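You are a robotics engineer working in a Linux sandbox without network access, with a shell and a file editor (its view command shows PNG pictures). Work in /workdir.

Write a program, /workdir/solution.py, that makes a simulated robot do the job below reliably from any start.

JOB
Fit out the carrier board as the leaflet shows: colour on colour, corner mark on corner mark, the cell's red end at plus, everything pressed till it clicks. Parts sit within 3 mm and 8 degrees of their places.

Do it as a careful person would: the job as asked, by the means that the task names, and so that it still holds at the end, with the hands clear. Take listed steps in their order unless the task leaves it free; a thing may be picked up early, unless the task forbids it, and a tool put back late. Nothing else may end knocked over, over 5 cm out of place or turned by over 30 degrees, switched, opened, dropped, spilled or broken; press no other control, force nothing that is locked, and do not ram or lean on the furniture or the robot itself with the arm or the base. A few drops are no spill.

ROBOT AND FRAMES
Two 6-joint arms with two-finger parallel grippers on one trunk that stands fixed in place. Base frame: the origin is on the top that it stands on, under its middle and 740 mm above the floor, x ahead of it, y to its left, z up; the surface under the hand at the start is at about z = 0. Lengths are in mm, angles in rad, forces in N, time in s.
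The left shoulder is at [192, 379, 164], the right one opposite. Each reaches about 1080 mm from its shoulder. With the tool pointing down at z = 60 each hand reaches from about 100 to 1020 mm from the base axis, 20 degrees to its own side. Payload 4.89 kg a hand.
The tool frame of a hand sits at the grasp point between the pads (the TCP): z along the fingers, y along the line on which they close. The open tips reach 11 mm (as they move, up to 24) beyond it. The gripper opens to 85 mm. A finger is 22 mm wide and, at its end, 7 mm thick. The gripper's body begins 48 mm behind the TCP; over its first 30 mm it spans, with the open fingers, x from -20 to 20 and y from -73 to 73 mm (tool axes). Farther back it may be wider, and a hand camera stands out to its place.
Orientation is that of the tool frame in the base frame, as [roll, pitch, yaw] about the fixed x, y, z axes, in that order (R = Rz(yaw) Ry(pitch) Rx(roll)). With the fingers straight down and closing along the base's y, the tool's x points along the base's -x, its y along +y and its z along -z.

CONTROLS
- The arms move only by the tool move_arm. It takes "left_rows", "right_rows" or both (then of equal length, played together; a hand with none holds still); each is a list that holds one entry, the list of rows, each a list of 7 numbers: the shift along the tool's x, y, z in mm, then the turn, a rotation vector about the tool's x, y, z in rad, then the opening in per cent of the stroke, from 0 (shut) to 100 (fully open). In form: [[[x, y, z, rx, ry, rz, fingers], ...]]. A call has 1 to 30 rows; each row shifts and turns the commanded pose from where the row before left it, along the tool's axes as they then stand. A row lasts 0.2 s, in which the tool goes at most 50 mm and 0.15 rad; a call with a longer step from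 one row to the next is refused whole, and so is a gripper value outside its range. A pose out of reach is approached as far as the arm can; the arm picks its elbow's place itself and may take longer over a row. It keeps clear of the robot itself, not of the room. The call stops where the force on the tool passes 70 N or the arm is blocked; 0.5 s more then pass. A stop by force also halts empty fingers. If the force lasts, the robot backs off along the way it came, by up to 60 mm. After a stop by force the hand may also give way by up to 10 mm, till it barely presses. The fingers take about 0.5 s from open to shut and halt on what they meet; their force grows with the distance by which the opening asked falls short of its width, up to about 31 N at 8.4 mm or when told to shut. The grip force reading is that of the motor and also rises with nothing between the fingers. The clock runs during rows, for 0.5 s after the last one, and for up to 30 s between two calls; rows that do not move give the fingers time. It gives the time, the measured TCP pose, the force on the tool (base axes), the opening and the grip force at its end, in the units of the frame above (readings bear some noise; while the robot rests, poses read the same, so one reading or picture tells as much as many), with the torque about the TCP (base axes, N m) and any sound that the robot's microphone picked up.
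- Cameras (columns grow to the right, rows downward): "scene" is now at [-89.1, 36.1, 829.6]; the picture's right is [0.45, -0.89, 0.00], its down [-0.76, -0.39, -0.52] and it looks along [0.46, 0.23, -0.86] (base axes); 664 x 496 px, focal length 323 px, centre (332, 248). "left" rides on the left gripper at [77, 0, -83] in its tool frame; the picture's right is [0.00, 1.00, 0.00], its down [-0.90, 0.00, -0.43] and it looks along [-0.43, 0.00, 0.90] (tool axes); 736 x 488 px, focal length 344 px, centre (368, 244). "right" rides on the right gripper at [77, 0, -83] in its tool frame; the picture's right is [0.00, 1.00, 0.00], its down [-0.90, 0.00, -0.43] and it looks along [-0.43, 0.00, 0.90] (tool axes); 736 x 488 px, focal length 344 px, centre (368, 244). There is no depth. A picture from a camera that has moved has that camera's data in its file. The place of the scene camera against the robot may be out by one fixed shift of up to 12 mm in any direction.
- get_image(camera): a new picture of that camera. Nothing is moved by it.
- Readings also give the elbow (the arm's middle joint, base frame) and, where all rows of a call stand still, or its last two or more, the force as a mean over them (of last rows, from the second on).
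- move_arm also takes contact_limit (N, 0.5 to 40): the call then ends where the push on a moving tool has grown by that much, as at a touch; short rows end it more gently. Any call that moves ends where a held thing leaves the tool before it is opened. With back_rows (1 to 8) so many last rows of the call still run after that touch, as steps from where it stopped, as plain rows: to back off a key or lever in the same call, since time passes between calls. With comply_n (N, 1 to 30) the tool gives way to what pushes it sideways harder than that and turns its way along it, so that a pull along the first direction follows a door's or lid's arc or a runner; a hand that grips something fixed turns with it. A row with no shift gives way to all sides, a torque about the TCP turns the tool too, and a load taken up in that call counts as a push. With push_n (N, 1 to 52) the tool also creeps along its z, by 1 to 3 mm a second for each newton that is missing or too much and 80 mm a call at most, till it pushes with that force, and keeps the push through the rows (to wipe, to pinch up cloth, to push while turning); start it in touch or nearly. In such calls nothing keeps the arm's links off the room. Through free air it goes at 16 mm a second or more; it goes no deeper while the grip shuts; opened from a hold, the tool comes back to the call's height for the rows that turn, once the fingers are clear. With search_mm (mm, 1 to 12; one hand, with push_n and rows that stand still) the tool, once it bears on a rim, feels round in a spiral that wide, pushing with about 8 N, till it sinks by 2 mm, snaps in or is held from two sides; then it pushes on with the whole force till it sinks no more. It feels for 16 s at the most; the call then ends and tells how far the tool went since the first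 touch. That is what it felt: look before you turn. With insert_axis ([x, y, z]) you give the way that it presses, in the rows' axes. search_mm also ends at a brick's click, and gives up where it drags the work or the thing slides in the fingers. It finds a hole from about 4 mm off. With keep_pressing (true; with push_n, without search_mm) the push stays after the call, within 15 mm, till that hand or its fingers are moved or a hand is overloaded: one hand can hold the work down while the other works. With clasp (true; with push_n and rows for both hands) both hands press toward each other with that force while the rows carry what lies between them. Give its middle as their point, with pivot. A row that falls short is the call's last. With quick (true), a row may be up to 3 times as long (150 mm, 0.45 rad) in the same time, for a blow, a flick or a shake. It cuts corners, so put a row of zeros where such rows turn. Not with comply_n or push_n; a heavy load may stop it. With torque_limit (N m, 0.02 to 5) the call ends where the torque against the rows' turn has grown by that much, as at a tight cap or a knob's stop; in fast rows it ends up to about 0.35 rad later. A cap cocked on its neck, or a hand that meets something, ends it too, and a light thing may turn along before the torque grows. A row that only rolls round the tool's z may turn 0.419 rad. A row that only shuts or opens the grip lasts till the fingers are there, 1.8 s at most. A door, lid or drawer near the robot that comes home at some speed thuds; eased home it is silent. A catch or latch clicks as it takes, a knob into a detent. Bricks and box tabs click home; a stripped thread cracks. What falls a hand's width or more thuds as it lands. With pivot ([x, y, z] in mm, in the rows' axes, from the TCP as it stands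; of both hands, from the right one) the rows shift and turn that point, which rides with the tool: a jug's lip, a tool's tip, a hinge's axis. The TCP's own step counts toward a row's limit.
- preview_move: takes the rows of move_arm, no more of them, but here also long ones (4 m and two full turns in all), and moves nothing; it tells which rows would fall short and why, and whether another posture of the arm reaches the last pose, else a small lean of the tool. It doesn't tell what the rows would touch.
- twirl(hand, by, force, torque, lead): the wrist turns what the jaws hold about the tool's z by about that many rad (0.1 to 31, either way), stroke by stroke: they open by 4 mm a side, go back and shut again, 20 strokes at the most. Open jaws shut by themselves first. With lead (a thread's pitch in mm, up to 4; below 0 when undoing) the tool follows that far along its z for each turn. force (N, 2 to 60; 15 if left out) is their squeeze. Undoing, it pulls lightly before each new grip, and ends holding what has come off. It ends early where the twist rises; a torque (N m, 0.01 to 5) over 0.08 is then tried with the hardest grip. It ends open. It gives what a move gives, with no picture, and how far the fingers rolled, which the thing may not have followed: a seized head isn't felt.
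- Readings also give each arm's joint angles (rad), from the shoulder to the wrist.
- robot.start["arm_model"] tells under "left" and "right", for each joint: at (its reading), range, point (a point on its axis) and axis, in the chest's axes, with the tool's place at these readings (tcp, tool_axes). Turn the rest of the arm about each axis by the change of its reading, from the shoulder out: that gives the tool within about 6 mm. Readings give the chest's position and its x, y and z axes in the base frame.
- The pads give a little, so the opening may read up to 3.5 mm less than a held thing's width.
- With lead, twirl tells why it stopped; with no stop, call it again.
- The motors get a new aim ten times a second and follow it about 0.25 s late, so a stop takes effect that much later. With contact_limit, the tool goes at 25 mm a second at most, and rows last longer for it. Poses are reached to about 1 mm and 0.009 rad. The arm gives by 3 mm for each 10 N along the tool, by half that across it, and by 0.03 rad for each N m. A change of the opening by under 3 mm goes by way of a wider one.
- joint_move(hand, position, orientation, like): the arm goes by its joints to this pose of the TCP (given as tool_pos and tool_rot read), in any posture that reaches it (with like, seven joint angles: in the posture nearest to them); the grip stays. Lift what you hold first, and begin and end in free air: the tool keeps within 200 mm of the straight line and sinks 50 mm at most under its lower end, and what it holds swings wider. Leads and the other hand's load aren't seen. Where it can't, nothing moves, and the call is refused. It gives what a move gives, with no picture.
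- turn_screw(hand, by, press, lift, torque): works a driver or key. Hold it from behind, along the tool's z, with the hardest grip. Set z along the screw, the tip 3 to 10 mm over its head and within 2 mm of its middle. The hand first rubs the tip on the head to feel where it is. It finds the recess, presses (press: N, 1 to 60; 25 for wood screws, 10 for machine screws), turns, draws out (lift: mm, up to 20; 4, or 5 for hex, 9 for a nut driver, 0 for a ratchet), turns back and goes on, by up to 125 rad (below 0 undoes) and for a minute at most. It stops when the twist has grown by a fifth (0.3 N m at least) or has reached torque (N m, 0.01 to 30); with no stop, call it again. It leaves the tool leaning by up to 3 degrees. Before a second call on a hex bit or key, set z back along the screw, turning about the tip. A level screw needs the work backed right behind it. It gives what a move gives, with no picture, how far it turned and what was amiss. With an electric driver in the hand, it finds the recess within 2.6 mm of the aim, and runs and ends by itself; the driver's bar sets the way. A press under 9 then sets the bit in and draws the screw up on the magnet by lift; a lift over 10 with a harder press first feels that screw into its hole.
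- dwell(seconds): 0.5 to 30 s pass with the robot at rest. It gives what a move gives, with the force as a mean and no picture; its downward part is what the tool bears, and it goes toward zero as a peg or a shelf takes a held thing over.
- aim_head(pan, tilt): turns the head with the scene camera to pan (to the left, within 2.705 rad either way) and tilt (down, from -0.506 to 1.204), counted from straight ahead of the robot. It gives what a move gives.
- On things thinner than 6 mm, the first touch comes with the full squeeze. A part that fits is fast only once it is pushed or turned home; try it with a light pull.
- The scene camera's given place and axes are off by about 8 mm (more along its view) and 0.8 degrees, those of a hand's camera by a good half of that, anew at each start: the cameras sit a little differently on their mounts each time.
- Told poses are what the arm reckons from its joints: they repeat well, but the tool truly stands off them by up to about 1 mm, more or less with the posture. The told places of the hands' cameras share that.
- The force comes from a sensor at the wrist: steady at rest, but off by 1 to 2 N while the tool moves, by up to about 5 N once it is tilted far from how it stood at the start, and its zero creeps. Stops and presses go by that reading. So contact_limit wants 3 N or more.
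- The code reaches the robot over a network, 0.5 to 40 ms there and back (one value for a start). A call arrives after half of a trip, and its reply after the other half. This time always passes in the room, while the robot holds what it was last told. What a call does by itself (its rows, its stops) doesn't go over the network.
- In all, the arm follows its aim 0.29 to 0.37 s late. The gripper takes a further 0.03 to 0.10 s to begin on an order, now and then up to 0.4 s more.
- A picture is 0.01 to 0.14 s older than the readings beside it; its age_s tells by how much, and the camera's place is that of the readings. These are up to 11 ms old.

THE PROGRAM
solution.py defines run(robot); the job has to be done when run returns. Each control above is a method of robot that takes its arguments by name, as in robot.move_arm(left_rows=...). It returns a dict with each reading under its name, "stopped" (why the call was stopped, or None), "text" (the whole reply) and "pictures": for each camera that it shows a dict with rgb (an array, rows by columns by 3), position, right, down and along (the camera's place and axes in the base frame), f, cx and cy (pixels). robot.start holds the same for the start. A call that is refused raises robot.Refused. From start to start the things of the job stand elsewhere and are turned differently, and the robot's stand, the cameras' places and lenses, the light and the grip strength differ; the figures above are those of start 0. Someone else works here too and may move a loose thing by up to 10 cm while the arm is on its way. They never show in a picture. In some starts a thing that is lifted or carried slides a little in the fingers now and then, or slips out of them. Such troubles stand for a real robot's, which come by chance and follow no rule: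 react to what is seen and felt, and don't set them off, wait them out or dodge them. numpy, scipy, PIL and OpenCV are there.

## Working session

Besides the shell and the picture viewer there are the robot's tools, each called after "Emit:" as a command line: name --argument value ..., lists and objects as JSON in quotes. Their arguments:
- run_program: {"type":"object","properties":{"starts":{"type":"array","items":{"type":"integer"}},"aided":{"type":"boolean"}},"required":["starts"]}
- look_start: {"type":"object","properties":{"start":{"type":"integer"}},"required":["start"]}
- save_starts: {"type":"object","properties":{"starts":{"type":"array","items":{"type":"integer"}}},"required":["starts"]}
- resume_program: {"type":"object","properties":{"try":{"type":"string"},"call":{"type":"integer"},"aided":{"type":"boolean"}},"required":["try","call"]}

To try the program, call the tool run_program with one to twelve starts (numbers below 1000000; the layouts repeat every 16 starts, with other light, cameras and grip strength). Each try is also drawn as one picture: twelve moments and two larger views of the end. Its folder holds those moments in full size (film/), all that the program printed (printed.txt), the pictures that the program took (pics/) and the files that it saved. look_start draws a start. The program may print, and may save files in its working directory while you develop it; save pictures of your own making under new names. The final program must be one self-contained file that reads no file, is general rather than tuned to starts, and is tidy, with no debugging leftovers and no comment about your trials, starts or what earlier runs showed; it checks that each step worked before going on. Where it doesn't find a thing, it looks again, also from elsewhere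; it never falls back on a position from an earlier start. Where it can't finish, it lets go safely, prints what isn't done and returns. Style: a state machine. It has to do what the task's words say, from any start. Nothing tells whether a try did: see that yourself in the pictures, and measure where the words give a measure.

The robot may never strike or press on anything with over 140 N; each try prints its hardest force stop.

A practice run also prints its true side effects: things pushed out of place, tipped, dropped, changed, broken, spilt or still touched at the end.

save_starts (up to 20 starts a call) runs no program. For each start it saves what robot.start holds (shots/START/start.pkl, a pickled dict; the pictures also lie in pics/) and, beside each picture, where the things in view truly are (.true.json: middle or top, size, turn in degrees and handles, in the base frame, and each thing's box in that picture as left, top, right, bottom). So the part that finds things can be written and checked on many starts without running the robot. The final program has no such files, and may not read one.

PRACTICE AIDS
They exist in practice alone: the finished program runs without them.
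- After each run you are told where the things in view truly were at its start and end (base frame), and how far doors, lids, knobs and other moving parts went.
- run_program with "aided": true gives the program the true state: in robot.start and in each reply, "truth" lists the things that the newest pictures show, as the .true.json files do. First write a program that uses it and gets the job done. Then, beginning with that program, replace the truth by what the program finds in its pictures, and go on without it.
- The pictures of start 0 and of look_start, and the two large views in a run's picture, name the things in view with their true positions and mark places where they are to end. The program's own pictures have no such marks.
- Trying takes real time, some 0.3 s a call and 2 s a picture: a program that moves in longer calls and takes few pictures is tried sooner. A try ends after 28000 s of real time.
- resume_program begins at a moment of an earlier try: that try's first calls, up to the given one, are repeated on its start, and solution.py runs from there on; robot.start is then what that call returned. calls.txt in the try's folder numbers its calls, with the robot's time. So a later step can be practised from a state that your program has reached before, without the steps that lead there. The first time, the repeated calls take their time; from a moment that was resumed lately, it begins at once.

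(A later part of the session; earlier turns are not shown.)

View /workdir/pics/m0.png

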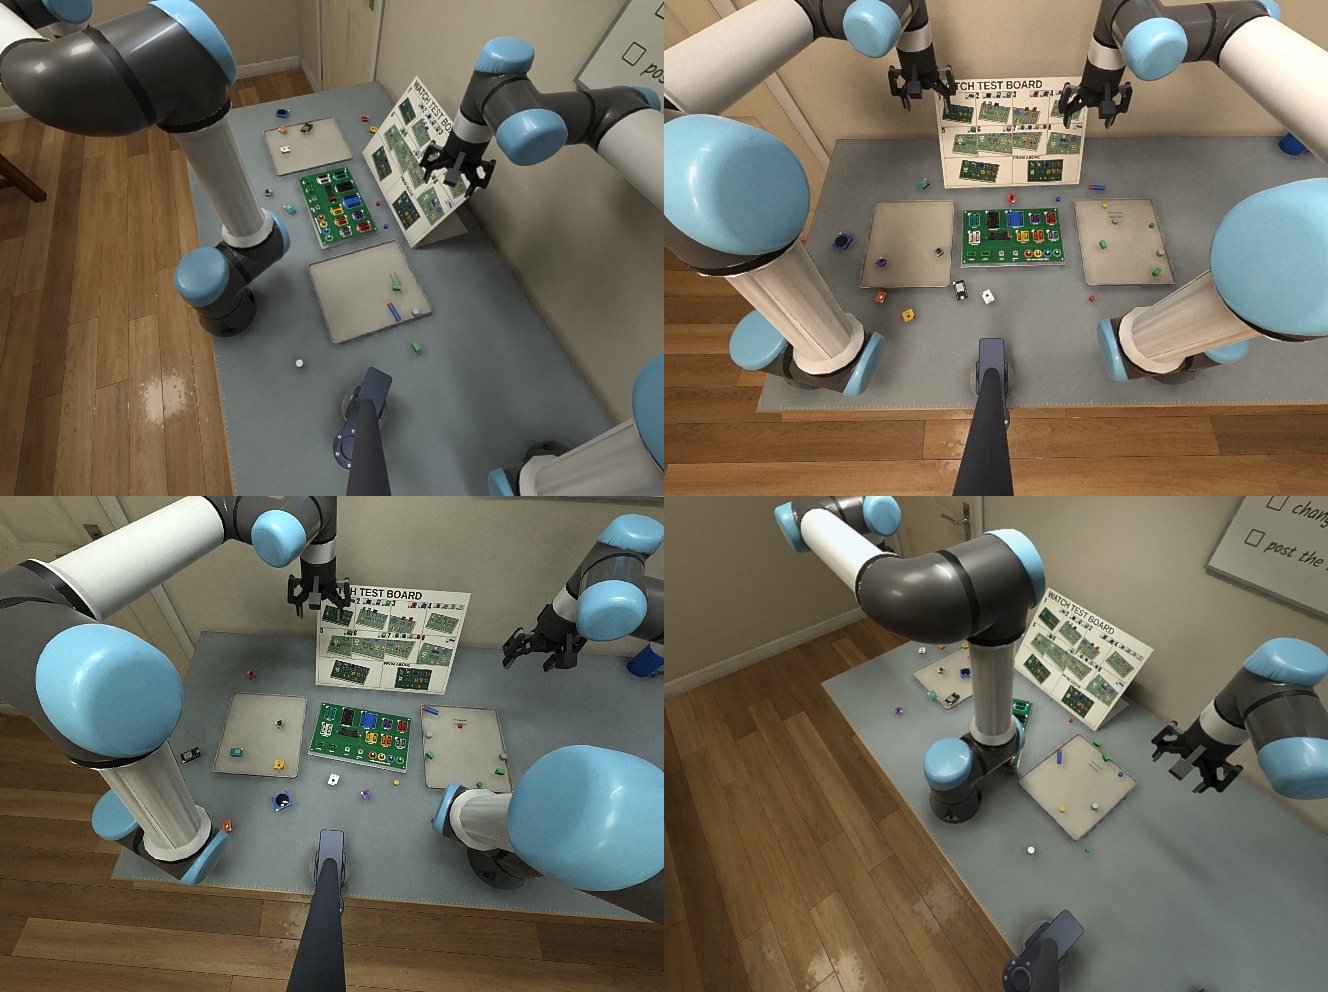

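View /workdir/pics/m1.png

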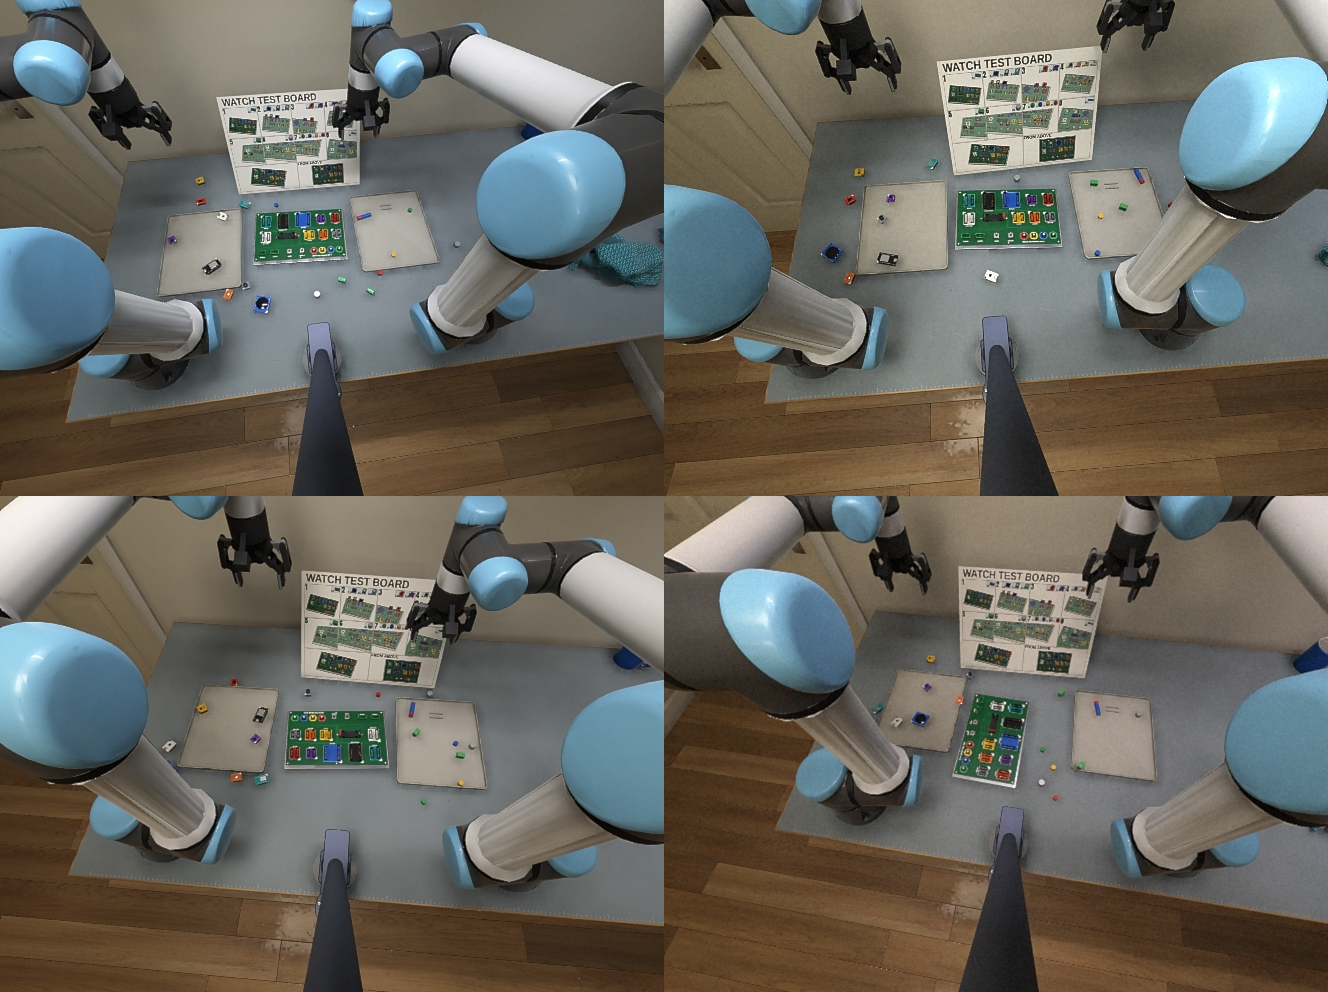

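View /workdir/pics/m2.png

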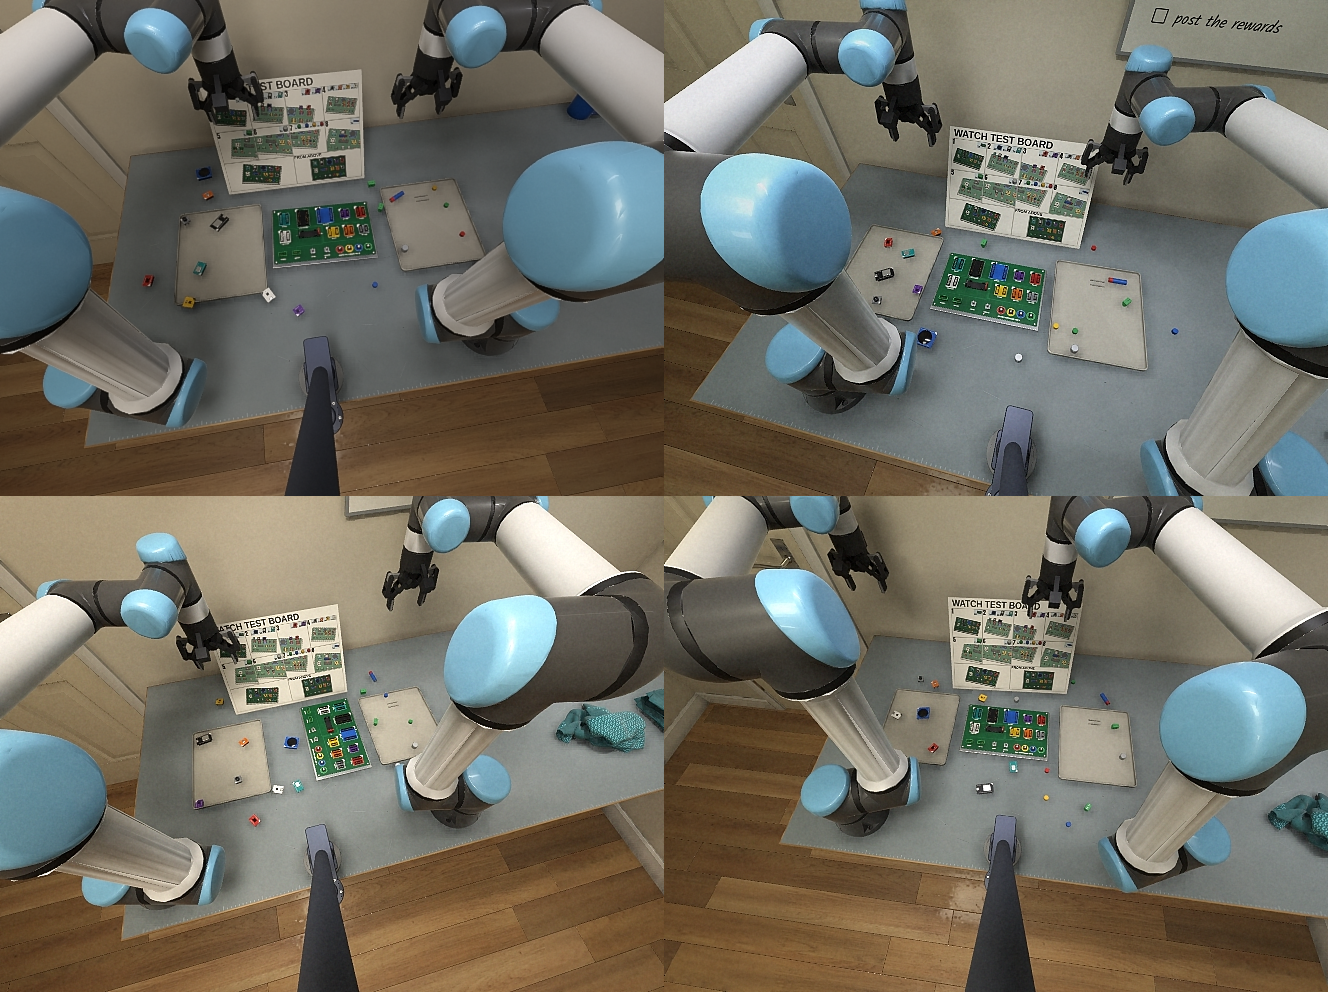

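View /workdir/pics/m3.png

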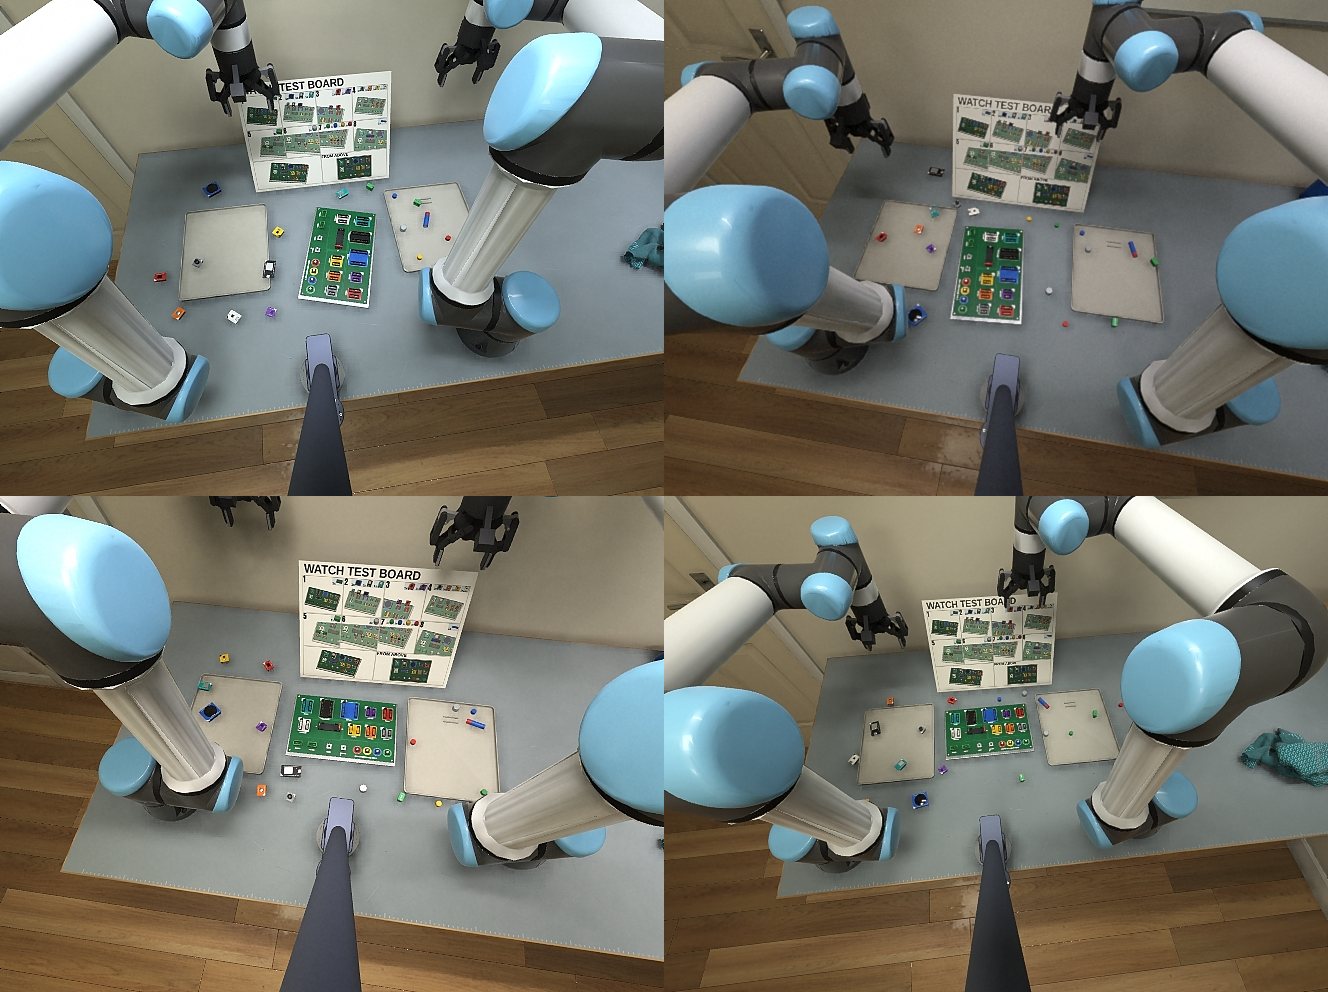

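```bash
cd /workdir; python3 -c "
import json
for s in [7,10,5,8]:
  for t in json.load(open(f'shots/{s}/pics/000_scene.true.json'))['things']:
    if 'module' not in t['name'] or 'tray' in t['name'] or t['tilt']: print(s,t)
"
mkdir -p dev; cat > dev/base.py <<'EOF'
import numpy as np, pickle, cv2
from scipy.spatial.transform import Rotation as Rot
def down(yaw,tilt=0.0):
    # yaw: direction of the tool's x in the base frame; tilt about tool y
    c,s=np.cos(yaw),np.sin(yaw)
    return np.array([[c,s,0],[s,-c,0],[0,0,-1.0]])@Rot.from_rotvec([0,tilt,0]).as_matrix()
class Arm:
    def __init__(s,robot,side):
        s.r=robot;s.side=side;s.last=robot.start
        s.p,s.R=s.meas();s.g=robot.start[side+'_grip_width']/0.85
        s.g=min(s.g,100)
    def meas(s):
        return np.array(s.last[s.side+'_tool_pos']),Rot.from_euler('xyz',s.last[s.side+'_tool_rot']).as_matrix()
    def go(s,p=None,R=None,g=None,step=40,astep=0.14,hold=0,**kw):
        p=s.p if p is None else np.array(p,float);R=s.R if R is None else R
        if g is not None:s.g=g
        rv=Rot.from_matrix(s.R.T@R).as_rotvec()
        n=int(max(1,np.ceil(np.linalg.norm(p-s.p)/step),np.ceil(np.linalg.norm(rv)/astep)))
        rows=[];Rc=s.R
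        for i in range(n):
            rows.append([*map(float,Rc.T@(p-s.p)/n),*map(float,rv/n),float(s.g)]);Rc=Rc@Rot.from_rotvec(rv/n).as_matrix()
        rows+=[[0,0,0,0,0,0,float(s.g)]]*hold
        for i in range(0,len(rows),30):
            s.last=s.r.move_arm(**{s.side+'_rows':[rows[i:i+30]]},**kw)
            if s.last['stopped']:
                print('STOPPED',s.last['stopped']);break
        s.p,s.R=p,R
        m,MR=s.meas()
        print(s.side,'go',np.round(p,1),'err',np.round(m-p,2),np.round(Rot.from_matrix(R.T@MR).as_rotvec(),4),'F',s.last[s.side+'_force'],'w',s.last[s.side+'_grip_width'],s.last[s.side+'_grip_force'],'t',s.last['t'],list(s.last['pictures']))
        if s.last['stopped']: s.p,s.R=m,MR
        return s.last
N=[0]
def snap(robot,cam,name=None):
    d=robot.get_image(camera=cam)
    name=name or 'p%03d'%N[0];N[0]+=1
    pickle.dump(dict(d),open(name+'.pkl','wb'))
    return d
EOF
cat dev/base.py > solution.py; cat >> solution.py <<'EOF'
def run(robot):
    L=Arm(robot,'left');R=Arm(robot,'right')
    print(robot.start.get('truth'))
    L.go([450,450,300])
    print(L.last['text'], L.last.keys())
    for y in (-150,-50,50):
        R.go([500,y,260],down(np.pi,-0.45));d=snap(robot,'right')
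    print(d['text'],d.keys())
    for y in (80,-20,-120):
        R.go([530,y,170],down(np.pi,-0.45));d=snap(robot,'right')
    R.go([450,-59,200],down(np.pi,0))
    R.go([480,-59,160],down(np.pi,0.446));snap(robot,'right')
    for x in (430,350):
        for y in (-150,-60,30):
            R.go([x,y,70],down(np.pi,0));snap(robot,'right')
    R.go([350,30,120],g=0,hold=3);snap(robot,'right')
    R.go([350,30,120],g=30,hold=3);snap(robot,'right')
    for p in [(348,-312),(429,-363),(483,-341),(540,-300),(221,81),(202,10),(333,145)]:
        R.go([R.p[0],R.p[1],100],g=100)
        R.go([*p,100]);R.go([*p,50]);d=snap(robot,'right')
    print(d.get('truth'))
    R.go([R.p[0],R.p[1],200],g=100)
EOF
```

```text
7 {'name': 'green carrier board', 'centre': [300.0, 87.0, 18.0], 'size': [290.0, 186.0, 37.0], 'yaw': 178.0, 'tilt': 0, 'foot_top_z': [0.0, 37.0], 'box': [288, 197, 367, 293]}
7 {'name': 'teal radio module', 'centre': [347.0, 469.0, 8.0], 'size': [24.0, 36.0, 13.0], 'yaw': 48.0, 'tilt': 6, 'foot_top_z': [-1.0, 17.0], 'box': [207, 207, 220, 218]}
7 {'name': 'orange vibration module', 'centre': [413.0, 215.0, 11.0], 'size': [22.0, 28.0, 14.0], 'yaw': 90.0, 'tilt': 3, 'foot_top_z': [3.0, 18.0], 'box': [292, 200, 300, 209]}
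7 {'name': 'green terminal block', 'centre': [244.0, -176.0, 14.0], 'size': [21.0, 13.0, 20.0], 'yaw': 148.0, 'tilt': 0, 'foot_top_z': [4.0, 24.0], 'box': [413, 265, 421, 274]}
7 {'name': 'green terminal block', 'centre': [489.0, -106.0, 10.0], 'size': [21.0, 13.0, 20.0], 'yaw': -34.0, 'tilt': 0, 'foot_top_z': [0.0, 20.0], 'box': [394, 193, 401, 201]}
7 {'name': 'knurled silver knob', 'centre': [178.0, -70.0, 8.0], 'size': [18.0, 18.0, 16.0], 'yaw': -12.0, 'tilt': 0, 'foot_top_z': [0.0, 16.0], 'box': [374, 283, 381, 291]}
7 {'name': 'knurled silver knob', 'centre': [444.0, -348.0, 12.0], 'size': [18.0, 18.0, 16.0], 'yaw': 33.0, 'tilt': 0, 'foot_top_z': [4.0, 20.0], 'box': [471, 215, 479, 222]}
7 {'name': 'blue lithium cell', 'centre': [448.0, -221.0, 11.0], 'size': [50.0, 14.0, 14.0], 'yaw': 11.0, 'tilt': 0, 'foot_top_z': [4.0, 18.0], 'box': [430, 205, 437, 220]}
7 {'name': 'test board leaflet', 'centre': [653.0, 34.0, 133.0], 'size': [420.0, 193.0, 265.0], 'yaw': -88.0, 'tilt': 0, 'foot_top_z': [0.0, 265.0], 'box': [294, 70, 444, 182]}
7 {'name': 'module tray', 'centre': [370.0, 330.0, 6.0], 'size': [240.0, 280.0, 12.0], 'yaw': -90.0, 'tilt': 0, 'foot_top_z': [0.0, 12.0], 'box': [213, 173, 303, 257]}
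7 {'name': 'knob tray', 'centre': [370.0, -270.0, 6.0], 'size': [240.0, 280.0, 12.0], 'yaw': -90.0, 'tilt': 0, 'foot_top_z': [0.0, 12.0], 'box': [407, 194, 493, 286]}
10 {'name': 'green carrier board', 'centre': [377.0, -124.0, 18.0], 'size': [290.0, 186.0, 37.0], 'yaw': -180.0, 'tilt': 0, 'foot_top_z': [0.0, 37.0], 'box': [299, 202, 372, 285]}
10 {'name': 'green terminal block', 'centre': [534.0, -280.0, 10.0], 'size': [21.0, 13.0, 20.0], 'yaw': 87.0, 'tilt': 0, 'foot_top_z': [0.0, 20.0], 'box': [360, 193, 367, 199]}
10 {'name': 'knurled silver knob', 'centre': [270.0, -379.0, 12.0], 'size': [18.0, 18.0, 16.0], 'yaw': 175.0, 'tilt': 0, 'foot_top_z': [4.0, 20.0], 'box': [411, 246, 418, 253]}
10 {'name': 'blue button cap', 'centre': [498.0, -358.0, 9.0], 'size': [14.0, 14.0, 10.0], 'yaw': -114.0, 'tilt': 0, 'foot_top_z': [4.0, 14.0]}
10 {'name': 'blue lithium cell', 'centre': [601.0, -340.0, 7.0], 'size': [50.0, 14.0, 14.0], 'yaw': 7.0, 'tilt': 0, 'foot_top_z': [0.0, 14.0], 'box': [369, 175, 377, 186]}
10 {'name': 'test board leaflet', 'centre': [650.0, -13.0, 133.0], 'size': [420.0, 193.0, 265.0], 'yaw': -90.0, 'tilt': 0, 'foot_top_z': [0.0, 265.0], 'box': [214, 108, 347, 219]}
10 {'name': 'module tray', 'centre': [370.0, 230.0, 6.0], 'size': [240.0, 280.0, 12.0], 'yaw': -90.0, 'tilt': 0, 'foot_top_z': [0.0, 12.0], 'box': [192, 223, 272, 314]}
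5 {'name': 'green carrier board', 'centre': [369.0, -57.0, 18.0], 'size': [290.0, 186.0, 37.0], 'yaw': -93.0, 'tilt': 0, 'foot_top_z': [0.0, 37.0], 'box': [291, 189, 399, 250]}
5 {'name': 'orange vibration module', 'centre': [224.0, 364.0, 8.0], 'size': [22.0, 28.0, 14.0], 'yaw': 67.0, 'tilt': 9, 'foot_top_z': [-1.0, 17.0], 'box': [179, 272, 192, 284]}
5 {'name': 'green terminal block', 'centre': [461.0, -317.0, 14.0], 'size': [21.0, 13.0, 20.0], 'yaw': -101.0, 'tilt': 0, 'foot_top_z': [4.0, 24.0], 'box': [426, 179, 435, 187]}
5 {'name': 'green terminal block', 'centre': [374.0, -382.0, 14.0], 'size': [21.0, 13.0, 20.0], 'yaw': 61.0, 'tilt': 0, 'foot_top_z': [4.0, 24.0], 'box': [455, 203, 464, 212]}
5 {'name': 'knurled silver knob', 'centre': [499.0, -97.0, 8.0], 'size': [18.0, 18.0, 16.0], 'yaw': -171.0, 'tilt': 0, 'foot_top_z': [0.0, 16.0], 'box': [350, 175, 356, 183]}
5 {'name': 'blue button cap', 'centre': [244.0, -285.0, 9.0], 'size': [14.0, 14.0, 10.0], 'yaw': 47.0, 'tilt': 0, 'foot_top_z': [4.0, 14.0], 'box': [430, 250, 437, 256]}
5 {'name': 'blue lithium cell', 'centre': [477.0, -455.0, 11.0], 'size': [50.0, 14.0, 14.0], 'yaw': -170.0, 'tilt': 0, 'foot_top_z': [4.0, 18.0], 'box': [470, 169, 481, 184]}
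5 {'name': 'test board leaflet', 'centre': [637.0, -115.0, 133.0], 'size': [420.0, 193.0, 265.0], 'yaw': -87.0, 'tilt': 0, 'foot_top_z': [0.0, 265.0], 'box': [273, 46, 438, 176]}
8 {'name': 'green carrier board', 'centre': [381.0, -57.0, 18.0], 'size': [290.0, 186.0, 37.0], 'yaw': -93.0, 'tilt': 0, 'foot_top_z': [0.0, 37.0], 'box': [271, 201, 378, 269]}
8 {'name': 'white charging module', 'centre': [220.0, 109.0, 9.0], 'size': [24.0, 32.0, 13.0], 'yaw': -59.0, 'tilt': 10, 'foot_top_z': [-1.0, 18.0], 'box': [261, 288, 275, 303]}
8 {'name': 'yellow clock module', 'centre': [233.0, 311.0, 10.0], 'size': [26.0, 26.0, 13.0], 'yaw': 163.0, 'tilt': 4, 'foot_top_z': [3.0, 18.0], 'box': [183, 297, 196, 308]}
8 {'name': 'green terminal block', 'centre': [526.0, -229.0, 10.0], 'size': [21.0, 13.0, 20.0], 'yaw': 93.0, 'tilt': 0, 'foot_top_z': [0.0, 20.0], 'box': [368, 180, 375, 188]}
8 {'name': 'green terminal block', 'centre': [437.0, -238.0, 10.0], 'size': [21.0, 13.0, 20.0], 'yaw': 152.0, 'tilt': 0, 'foot_top_z': [0.0, 20.0], 'box': [378, 203, 384, 213]}
8 {'name': 'knurled silver knob', 'centre': [294.0, -274.0, 12.0], 'size': [18.0, 18.0, 16.0], 'yaw': 113.0, 'tilt': 0, 'foot_top_z': [4.0, 20.0], 'box': [401, 245, 409, 253]}
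8 {'name': 'yellow button cap', 'centre': [482.0, -417.0, 9.0], 'size': [14.0, 14.0, 10.0], 'yaw': -39.0, 'tilt': 0, 'foot_top_z': [4.0, 14.0]}
8 {'name': 'green button cap', 'centre': [416.0, -433.0, 9.0], 'size': [14.0, 14.0, 10.0], 'yaw': -156.0, 'tilt': 0, 'foot_top_z': [4.0, 14.0]}
8 {'name': 'blue lithium cell', 'centre': [468.0, -295.0, 11.0], 'size': [50.0, 14.0, 14.0], 'yaw': 118.0, 'tilt': 0, 'foot_top_z': [4.0, 18.0], 'box': [389, 191, 404, 203]}
```

Emit:
run_program --starts '[1]' --aided true

```text
start 1: the program ran to its end; ended at 55 s after 61 calls; force stops 0; side effects: none; picture: runs/003_start1/film.png
truly, at the start (base frame, mm): green carrier board middle [382.0, -59.0, 18.0], turned -89.0 degrees; teal radio module middle [575.0, 209.0, 7.0], turned -133.0 degrees; black processor module middle [221.0, 81.0, 7.0], turned -75.0 degrees; blue display module middle [372.0, 422.0, 7.0], turned -111.0 degrees; purple motion sensor module middle [303.0, 300.0, 10.0], turned -124.0 degrees; red pulse sensor module middle [516.0, -64.0, 6.0], turned 74.0 degrees; white charging module middle [202.0, 10.0, 7.0], turned -62.0 degrees; yellow clock module middle [155.0, 210.0, 7.0], turned 116.0 degrees; orange vibration module middle [205.0, 287.0, 7.0], turned 75.0 degrees; grey buzzer module middle [333.0, 145.0, 14.0], turned 36.0 degrees; green terminal block middle [348.0, -312.0, 14.0], turned 15.0 degrees; green terminal block middle [263.0, -441.0, 14.0], turned 132.0 degrees; knurled silver knob middle [322.0, -468.0, 12.0], turned 122.0 degrees; knurled silver knob middle [429.0, -363.0, 12.0], turned 142.0 degrees; red button cap middle [195.0, -261.0, 5.0], turned -31.0 degrees; yellow button cap middle [483.0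, -341.0, 9.0], turned 23.0 degrees
truly, at the end (base frame, mm): green carrier board middle [382.0, -59.0, 18.0], turned -89.0 degrees; teal radio module middle [575.0, 209.0, 7.0], turned -133.0 degrees; black processor module middle [221.0, 81.0, 7.0], turned -75.0 degrees; blue display module middle [372.0, 422.0, 7.0], turned -111.0 degrees; purple motion sensor module middle [303.0, 300.0, 10.0], turned -124.0 degrees; red pulse sensor module middle [516.0, -64.0, 6.0], turned 74.0 degrees; white charging module middle [202.0, 10.0, 7.0], turned -62.0 degrees; yellow clock module middle [155.0, 210.0, 7.0], turned 116.0 degrees; orange vibration module middle [205.0, 287.0, 7.0], turned 75.0 degrees; grey buzzer module middle [333.0, 145.0, 14.0], turned 36.0 degrees; green terminal block middle [348.0, -312.0, 14.0], turned 15.0 degrees; knurled silver knob middle [429.0, -363.0, 12.0], turned 142.0 degrees; red button cap middle [195.0, -261.0, 5.0], turned -31.0 degrees; blue button cap middle [514.0, -205.0, 5.0], turned 163.0 degrees; blue lithium cell middle [555.0, -329.0, 7.0], turned 85.0 degrees; module tray middle [370.0, 230.0, 6.0], turned -90.0 degrees
 0.002  -0.0006] F [-0.3, -0.3, 0.6] w 84.7 0.1 t 53.4 []
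[{'name': 'green carrier board', 'centre': [382.0, -59.0, 18.0], 'size': [290.0, 186.0, 37.0], 'yaw': -89.0, 'tilt': 0, 'foot_top_z': [0.0, 37.0]}, {'name': 'teal radio module', 'centre': [575.0, 209.0, 7.0], 'size': [24.0, 36.0, 13.0], 'yaw': -133.0, 'tilt': 0, 'foot_top_z': [0.0, 13.0]}, {'name': 'black processor module', 'centre': [221.0, 81.0, 7.0], 'size': [30.0, 52.0, 13.0], 'yaw': -75.0, 'tilt': 0, 'foot_top_z': [0.0, 13.0]}, {'name': 'blue display module', 'centre': [372.0, 422.0, 7.0], 'size': [42.0, 46.0, 13.0], 'yaw': -111.0, 'tilt': 0, 'foot_top_z': [0.0, 13.0]}, {'name': 'purple motion sensor module', 'centre': [303.0, 300.0, 10.0], 'size': [22.0, 24.0, 12.0], 'yaw': -124.0, 'tilt': 0, 'foot_top_z': [4.0, 16.0]}, {'name': 'red pulse sensor module', 'centre': [516.0, -64.0, 6.0], 'size': [22.0, 30.0, 12.0], 'yaw': 74.0, 'tilt': 0, 'foot_top_z': [0.0, 12.0]}, {'name': 'white charging module', 'centre': [202.0, 10.0, 7.0], 'size': [24.0, 32.0, 13.0], 'yaw': -62.0, 'tilt': 0, 'foot_top_z': [0.0, 13.0]}, {'name': 'yellow clock module', 'centre': [155.0, 210.0, 7.0], 'size': [26.0, 26.0, 13.0], 'yaw': 116.0, 'tilt': 0, 'foot_top_z': [0.0, 13.0]}, {'name': 'orange vibration module', 'centre': [205.0, 287.0, 7.0], 'size': [22.0, 28.0, 14.0], 'yaw': 75.0, 'tilt': 0, 'foot_top_z': [0.0, 14.0]}, {'name': 'grey buzzer module', 'centre': [333.0, 145.0, 14.0], 'size': [22.0, 22.0, 19.0], 'yaw': 36.0, 'tilt': 0, 'foot_top_z': [4.0, 23.0]}, {'name': 'green terminal block', 'centre': [348.0, -312.0, 14.0], 'size': [21.0, 13.0, 20.0], 'yaw': 15.0, 'tilt': 0, 'foot_top_z': [4.0, 24.0]}, {'name': 'green terminal block', 'centre': [263.0, -441.0, 14.0], 'size': [21.0, 13.0, 20.0], 'yaw': 132.0, 'tilt': 0, 'foot_top_z': [4.0, 24.0]}, {'name': 'knurled silver knob', 'centre': [322.0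, -468.0, 12.0], 'size': [18.0, 18.0, 16.0], 'yaw': 122.0, 'tilt': 0, 'foot_top_z': [4.0, 20.0]}, {'name': 'knurled silver knob', 'centre': [429.0, -363.0, 12.0], 'size': [18.0, 18.0, 16.0], 'yaw': 142.0, 'tilt': 0, 'foot_top_z': [4.0, 20.0]}, {'name': 'red button cap', 'centre': [195.0, -261.0, 5.0], 'size': [14.0, 14.0, 10.0], 'yaw': -31.0, 'tilt': 0, 'foot_top_z': [0.0, 10.0]}, {'name': 'blue button cap', 'centre': [514.0, -205.0, 5.0], 'size': [14.0, 14.0, 10.0], 'yaw': 163.0, 'tilt': 0, 'foot_top_z': [0.0, 10.0]}]
right go [333. 145. 200.] err [ 1.7 -0.3  0.6] [-0.0036 -0.      0.0004] F [0.1, -0.3, -0.3] w 84.7 0.1 t 55.0 []
```

```bash
cd /workdir; ls runs/003_start1 runs/003_start1/*/; cut -c1-300 runs/003_start1/printed.txt; head -20 runs/003_start1/calls.txt | cut -c1-200
```

```text
runs/003_start1:
calls.txt
film
film.png
p000.pkl
p001.pkl
p002.pkl
p003.pkl
p004.pkl
p005.pkl
p006.pkl
p007.pkl
p008.pkl
p009.pkl
p010.pkl
p011.pkl
p012.pkl
p013.pkl
p014.pkl
p015.pkl
p016.pkl
p017.pkl
p018.pkl
p019.pkl
p020.pkl
p021.pkl
pics
printed.txt
solution.py

runs/003_start1/film/:
00_0s.png
01_5s.png
02_11s.png
03_16s.png
04_22s.png
05_27s.png
06_27s.png
07_33s.png
08_39s.png
09_45s.png
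10_51s.png
11_55s.png

runs/003_start1/pics/:
000_left.json
000_left.png
000_right.json
000_right.png
000_scene.json
000_scene.png
003_right.json
003_right.png
006_right.json
006_right.png
008_right.json
008_right.png
010_right.json
010_right.png
012_right.json
012_right.png
015_right.json
015_right.png
018_right.json
018_right.png
020_right.json
020_right.png
023_right.json
023_right.png
025_right.json
025_right.png
027_right.json
027_right.png
029_right.json
029_right.png
032_right.json
032_right.png
034_right.json
034_right.png
036_right.json
036_right.png
041_right.json
041_right.png
046_right.json
046_right.png
050_right.json
050_right.png
055_right.json
055_right.png
060_right.json
060_right.png
064_right.json
064_right.png
069_right.json
069_right.png
[{'name': 'green carrier board', 'centre': [382.0, -59.0, 18.0], 'size': [290.0, 186.0, 37.0], 'yaw': -89.0, 'tilt': 0, 'foot_top_z': [0.0, 37.0]}, {'name': 'teal radio module', 'centre': [575.0, 209.0, 7.0], 'size': [24.0, 36.0, 13.0], 'yaw': -133.0, 'tilt': 0, 'foot_top_z': [0.0, 13.0]}, {'name': 
left go [450. 450. 300.] err [-0.8  0.   0.2] [ 0.0032 -0.002   0.    ] F [-0.1, -0.6, -0.4] w 85.0 0.0 t 2.5 []
t: 2.5
left_tool_pos: [449.2, 450.0, 300.2]
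left_tool_rot: [-3.14, 0.002, 3.138]
left_force: [-0.1, -0.6, -0.4]
left_ft_torque: [0.1, 0.02, 0.01]
left_grip_width: 85.0
left_grip_force: 0.0
left_joint angles: [-0.428, -0.297, 0.0, 1.941, 1.644, 1.569, -0.431]
left_elbow: [-50.0, 362.0, 569.8]
right_tool_pos: [514.8, -224.3, 294.2]
right_tool_rot: [3.14, 0.0, -3.141]
right_force: [-0.2, -0.4, -0.3]
right_ft_torque: [0.06, -0.04, 0.0]
right_grip_width: 85.0
right_grip_force: 0.0
right_joint angles: [0.131, -0.028, 0.0, 1.733, 1.705, 1.569, 0.131]
right_elbow: [47.0, -414.9, 588.9]
left joints allow a turn about the tool's z of: [2.618, -3.491]
chest position: [-0.1, -0.1, 163.9]
chest axes: [[1.0, 0.0001, 0.0], [-0.0001, 1.0, 0.0], [0.0, 0.0, 1.0]]
head pan, tilt: [-0.023, 1.084] dict_keys(['stopped', 'text', 't', 'left_tool_pos', 'left_tool_rot', 'left_force', 'left_ft_torque', 'left_grip_width', 'left_grip_force', 'left_joint angles', 'left_elbow', 'right_tool_pos', 'right_tool_rot', 'right_force', 'right_ft_torque', 'right_grip_width', 'rig
right go [ 500. -150.  260.] err [ 0.2 -0.1  0.1] [-0.002  -0.001   0.0032] F [-1.8, -1.5, -0.2] w 85.0 0.1 t 4.0 []
right go [500. -50. 260.] err [0.2 0.2 0.1] [-0.0009 -0.001   0.0014] F [-1.7, -1.7, 0.3] w 85.0 0.0 t 5.4 []
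right go [500.  50. 260.] err [-0.1  0.   0.4] [-0.     -0.001   0.0032] F [-1.5, -1.1, 0.0] w 85.0 0.0 t 6.7 []
taken dict_keys(['stopped', 'text', 'taken', 'truth', 'pictures'])
right go [530.  80. 170.] err [ 0.8 -0.4  0.1] [-0.0029  0.002   0.0014] F [-1.3, -1.4, -0.1] w 85.0 0.0 t 8.0 []
right go [530. -20. 170.] err [0.4 0.  0.1] [-0.005  -0.001   0.0032] F [-1.5, -0.9, -0.4] w 85.0 0.1 t 9.3 []
right go [ 530. -120.  170.] err [ 0.7 -0.3  0.1] [-0.005  -0.001   0.0032] F [-1.3, -1.3, -0.3] w 85.0 0.0 t 10.6 []
right go [450. -59. 200.] err [0.3 0.  0.2] [-0.0016 -0.004   0.0016] F [0.2, -0.1, -0.2] w 85.0 0.0 t 12.1 []
right go [480. -59. 160.] err [ 0.4 -0.3  0.4] [-0.0009 -0.003  -0.0014] F [0.3, 0.4, 0.7] w 85.0 0.0 t 13.6 []
right go [ 430. -150.   70.] err [ 0.6 -0.1  0.2] [-0.0056  0.004  -0.0036] F [0.2, -0.4, 0.2] w 85.0 0.0 t 15.2 []
right go [430. -60.  70.] err [ 0.3  0.7 -0.3] [ 0.0006  0.002  -0.0036] F [0.0, -0.2, 0.8] w 85.0 0.0 t 16.5 []
right go [430.  30.  70.] err [0.3 0.3 0.4] [ 0.0006  0.002  -0.0036] F [-0.4, -0.4, 0.0] w 85.0 0.1 t 17.8 []
right go [ 350. -150.   70.] err [0.1 0.1 0.3] [-0.0066  0.     -0.0036] F [0.4, 0.0, 0.2] w 85.0 0.1 t 19.5 []
right go [350. -60.  70.] err [0.4 0.2 0.2] [ 0.0006  0.002  -0.0036] F [0.0, -0.4, -0.2] w 85.0 0.0 t 20.8 []
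right go [350.  30.  70.] err [0.3 0.2 0.1] [ 0.0006  0.002  -0.0036] F [-0.3, -0.3, 0.7] w 85.0 0.0 t 22.1 []
right go [350.  30. 120.] err [ 1.   0.2 -0.1] [-0.0036  0.002   0.0004] F [-0.1, -0.9, 0.1] w 0.0 18.3 t 23.8 []
right go [350.  30. 120.] err [ 1.   0.2 -0.1] [-0.0036  0.002   0.0004] F [-0.1, -0.3, 0.2] w 25.9 0.0 t 25.5 []
right go [350.  30. 100.] err [1.  0.1 0.5] [-0.0036  0.002   0.0004] F [0.2, 0.0, 0.8] w 84.7 0.1 t 27.1 []
right go [ 348. -312.  100.] err [-0.1  0.2  0. ] [-0.0066 -0.001   0.0004] F [-0.3, -0.4, 0.4] w 84.7 0.1 t 29.6 []
right go [ 348. -312.   50.] err [ 0.7  0.1 -0.4] [-0.0036  0.     -0.0006] F [0.4, -0.7, 0.4] w 84.7 0.0 t 30.7 []
right go [ 348. -312.  100.] err [ 0.8  0.1 -0.5] [-0.0036 -0.002  -0.0006] F [0.2, -0.2, -0.5] w 84.7 0.0 t 31.8 []
right go [ 429. -363.  100.] err [ 0.5 -0.2 -0.5] [-0.0056  0.002  -0.0006] F [-0.5, -0.3, 0.4] w 84.7 0.0 t 33.1 []
right go [ 429. -363.   50.] err [ 0.3 -0.1 -0.3] [-0.0036  0.     -0.0006] F [0.1, -0.4, -0.1] w 84.7 0.0 t 34.2 []
right go [ 429. -363.  100.] err [ 0.4 -0.3 -0.2] [-0.0036 -0.002  -0.0006] F [-0.6, -0.4, 0.0] w 84.7 0.1 t 35.3 []
right go [ 483. -341.  100.] err [ 0.4 -0.2 -0.2] [-0.0016  0.002  -0.0006] F [-0.4, -0.6, 0.4] w 84.7 0.1 t 36.4 []
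right go [ 483. -341.   50.] err [ 0.6 -0.5  0.2] [-0.0036  0.     -0.0006] F [0.2, -0.5, 0.5] w 84.7 0.0 t 37.5 []
right go [ 483. -341.  100.] err [ 0.4 -0.3 -0.4] [-0.0036 -0.002  -0.0006] F [0.2, -0.1, -0.3] w 84.7 0.0 t 38.6 []
right go [ 540. -300.  100.] err [ 0.6  0.  -0.2] [-0.0016  0.002  -0.0006] F [-0.3, -0.3, 0.8] w 84.7 0.1 t 39.7 []
right go [ 540. -300.   50.] err [ 0.6  0.3 -0.3] [-0.0036  0.     -0.0006] F [0.2, -0.3, 0.7] w 84.7 0.0 t 40.8 []
right go [ 540. -300.  100.] err [ 0.5  0.3 -0.2] [-0.0036 -0.002  -0.0006] F [-0.3, -0.1, 0.2] w 84.7 0.0 t 41.9 []
right go [221.  81. 100.] err [0.9 0.4 0.3] [0.0006 0.     0.0016] F [0.1, 0.0, 0.0] w 84.7 0.0 t 45.1 []
right go [221.  81.  50.] err [ 1.2 -0.2  0.5] [-0.0016  0.002   0.0006] F [0.2, -0.1, 0.7] w 84.7 0.1 t 46.2 []
right go [221.  81. 100.] err [ 1.2 -0.4 -0.2] [-0.0036  0.002  -0.0004] F [0.0, -0.5, -0.1] w 84.7 0.0 t 47.4 []
right go [202.  10. 100.] err [1.2 0.4 0. ] [-0.0056  0.002   0.0016] F [0.0, -0.1, 0.8] w 84.7 0.1 t 48.5 []
right go [202.  10.  50.] err [ 1.6 -0.1  0.2] [-0.0016  0.002  -0.0004] F [-0.4, -0.4, 0.6] w 84.7 0.1 t 49.5 []
right go [202.  10. 100.] err [1.5 0.1 0.1] [-0.0036  0.002  -0.0004] F [0.0, -0.2, 0.0] w 84.7 0.1 t 50.7 []
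right go [333. 145. 100.] err [ 2.   0.1 -0.4] [ 0.0006  0.003  -0.0006] F [-0.4, -0.2, 0.3] w 84.7 0.1 t 52.4 []
right go [333. 145.  50.] err [2.  0.1 0.5] [-0.0016  0.002  -0.0006] F [-0.3, -0.3, 0.6] w 84.7 0.1 t 53.4 []
[{'name': 'green carrier board', 'centre': [382.0, -59.0, 18.0], 'size': [290.0, 186.0, 37.0], 'yaw': -89.0, 'tilt': 0, 'foot_top_z': [0.0, 37.0]}, {'name': 'teal radio module', 'centre': [575.0, 209.0, 7.0], 'size': [24.0, 36.0, 13.0], 'yaw': -133.0, 'tilt': 0, 'foot_top_z': [0.0, 13.0]}, {'name': 
right go [333. 145. 200.] err [ 1.7 -0.3  0.6] [-0.0036 -0.      0.0004] F [0.1, -0.3, -0.3] w 84.7 0.1 t 55.0 []
1 2.5 s move_arm
2 4.0 s move_arm
3 4.0 s get_image
4 5.4 s move_arm
5 5.4 s get_image
6 6.7 s move_arm
7 6.7 s get_image
8 8.0 s move_arm
9 8.0 s get_image
10 9.3 s move_arm
11 9.3 s get_image
12 10.6 s move_arm
13 10.6 s get_image
14 12.1 s move_arm
15 13.6 s move_arm
16 13.6 s get_image
17 15.2 s move_arm
18 15.2 s get_image
19 16.5 s move_arm
20 16.5 s get_image
```

View /workdir/runs/003_start1/film.png

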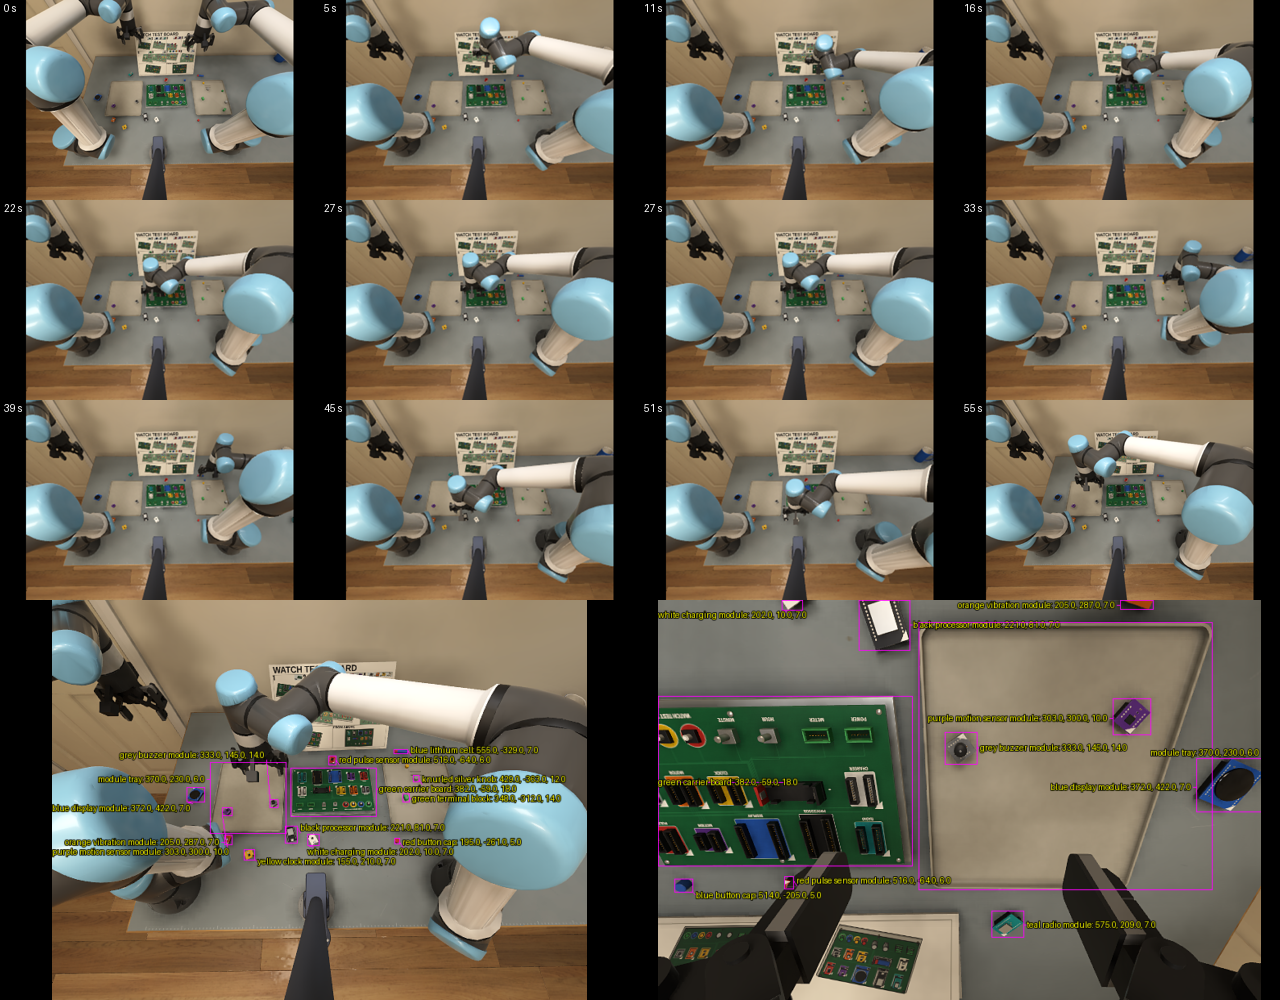

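```bash
cd /workdir; cat > dev/u.py <<'EOF'
import numpy as np,pickle,cv2,json,glob,os
from PIL import Image
def load(path):
    d=pickle.load(open(path,'rb'));return list(d['pictures'].values())[0]
def loadpng(path):
    d=json.load(open(path[:-4]+'.json'));d={k:np.array(v) if isinstance(v,list) else v for k,v in d.items()}
    d['rgb']=np.array(Image.open(path).convert('RGB'));return d
def mont(ims,cols,name):
    h=max(i.shape[0] for i in ims);w=max(i.shape[1] for i in ims)
    rows=(len(ims)+cols-1)//cols
    M=np.zeros((rows*h,cols*w,3),np.uint8)
    for k,i in enumerate(ims):
        if i.ndim==2:i=np.dstack([i]*3)
        M[k//cols*h:k//cols*h+i.shape[0],k%cols*w:k%cols*w+i.shape[1]]=np.clip(i,0,255)
    Image.fromarray(M).save('/workdir/pics/'+name+'.png')
EOF
python3 -c "
from dev.u import *
P=[load('runs/003_start1/p%03d.pkl'%i)['rgb'] for i in range(22)]
mont([P[i][::-1,::-1] for i in (2,0,3,5)],2,'a')
mont([cv2.resize(P[6],None,fx=2,fy=2,interpolation=cv2.INTER_CUBIC)[::-1,::-1]],1,'b')
mont([P[i] for i in range(7,13)],2,'c')
mont([P[i] for i in (13,14,15,16,17,18)],2,'d')
"
```

```text
(no output)
```

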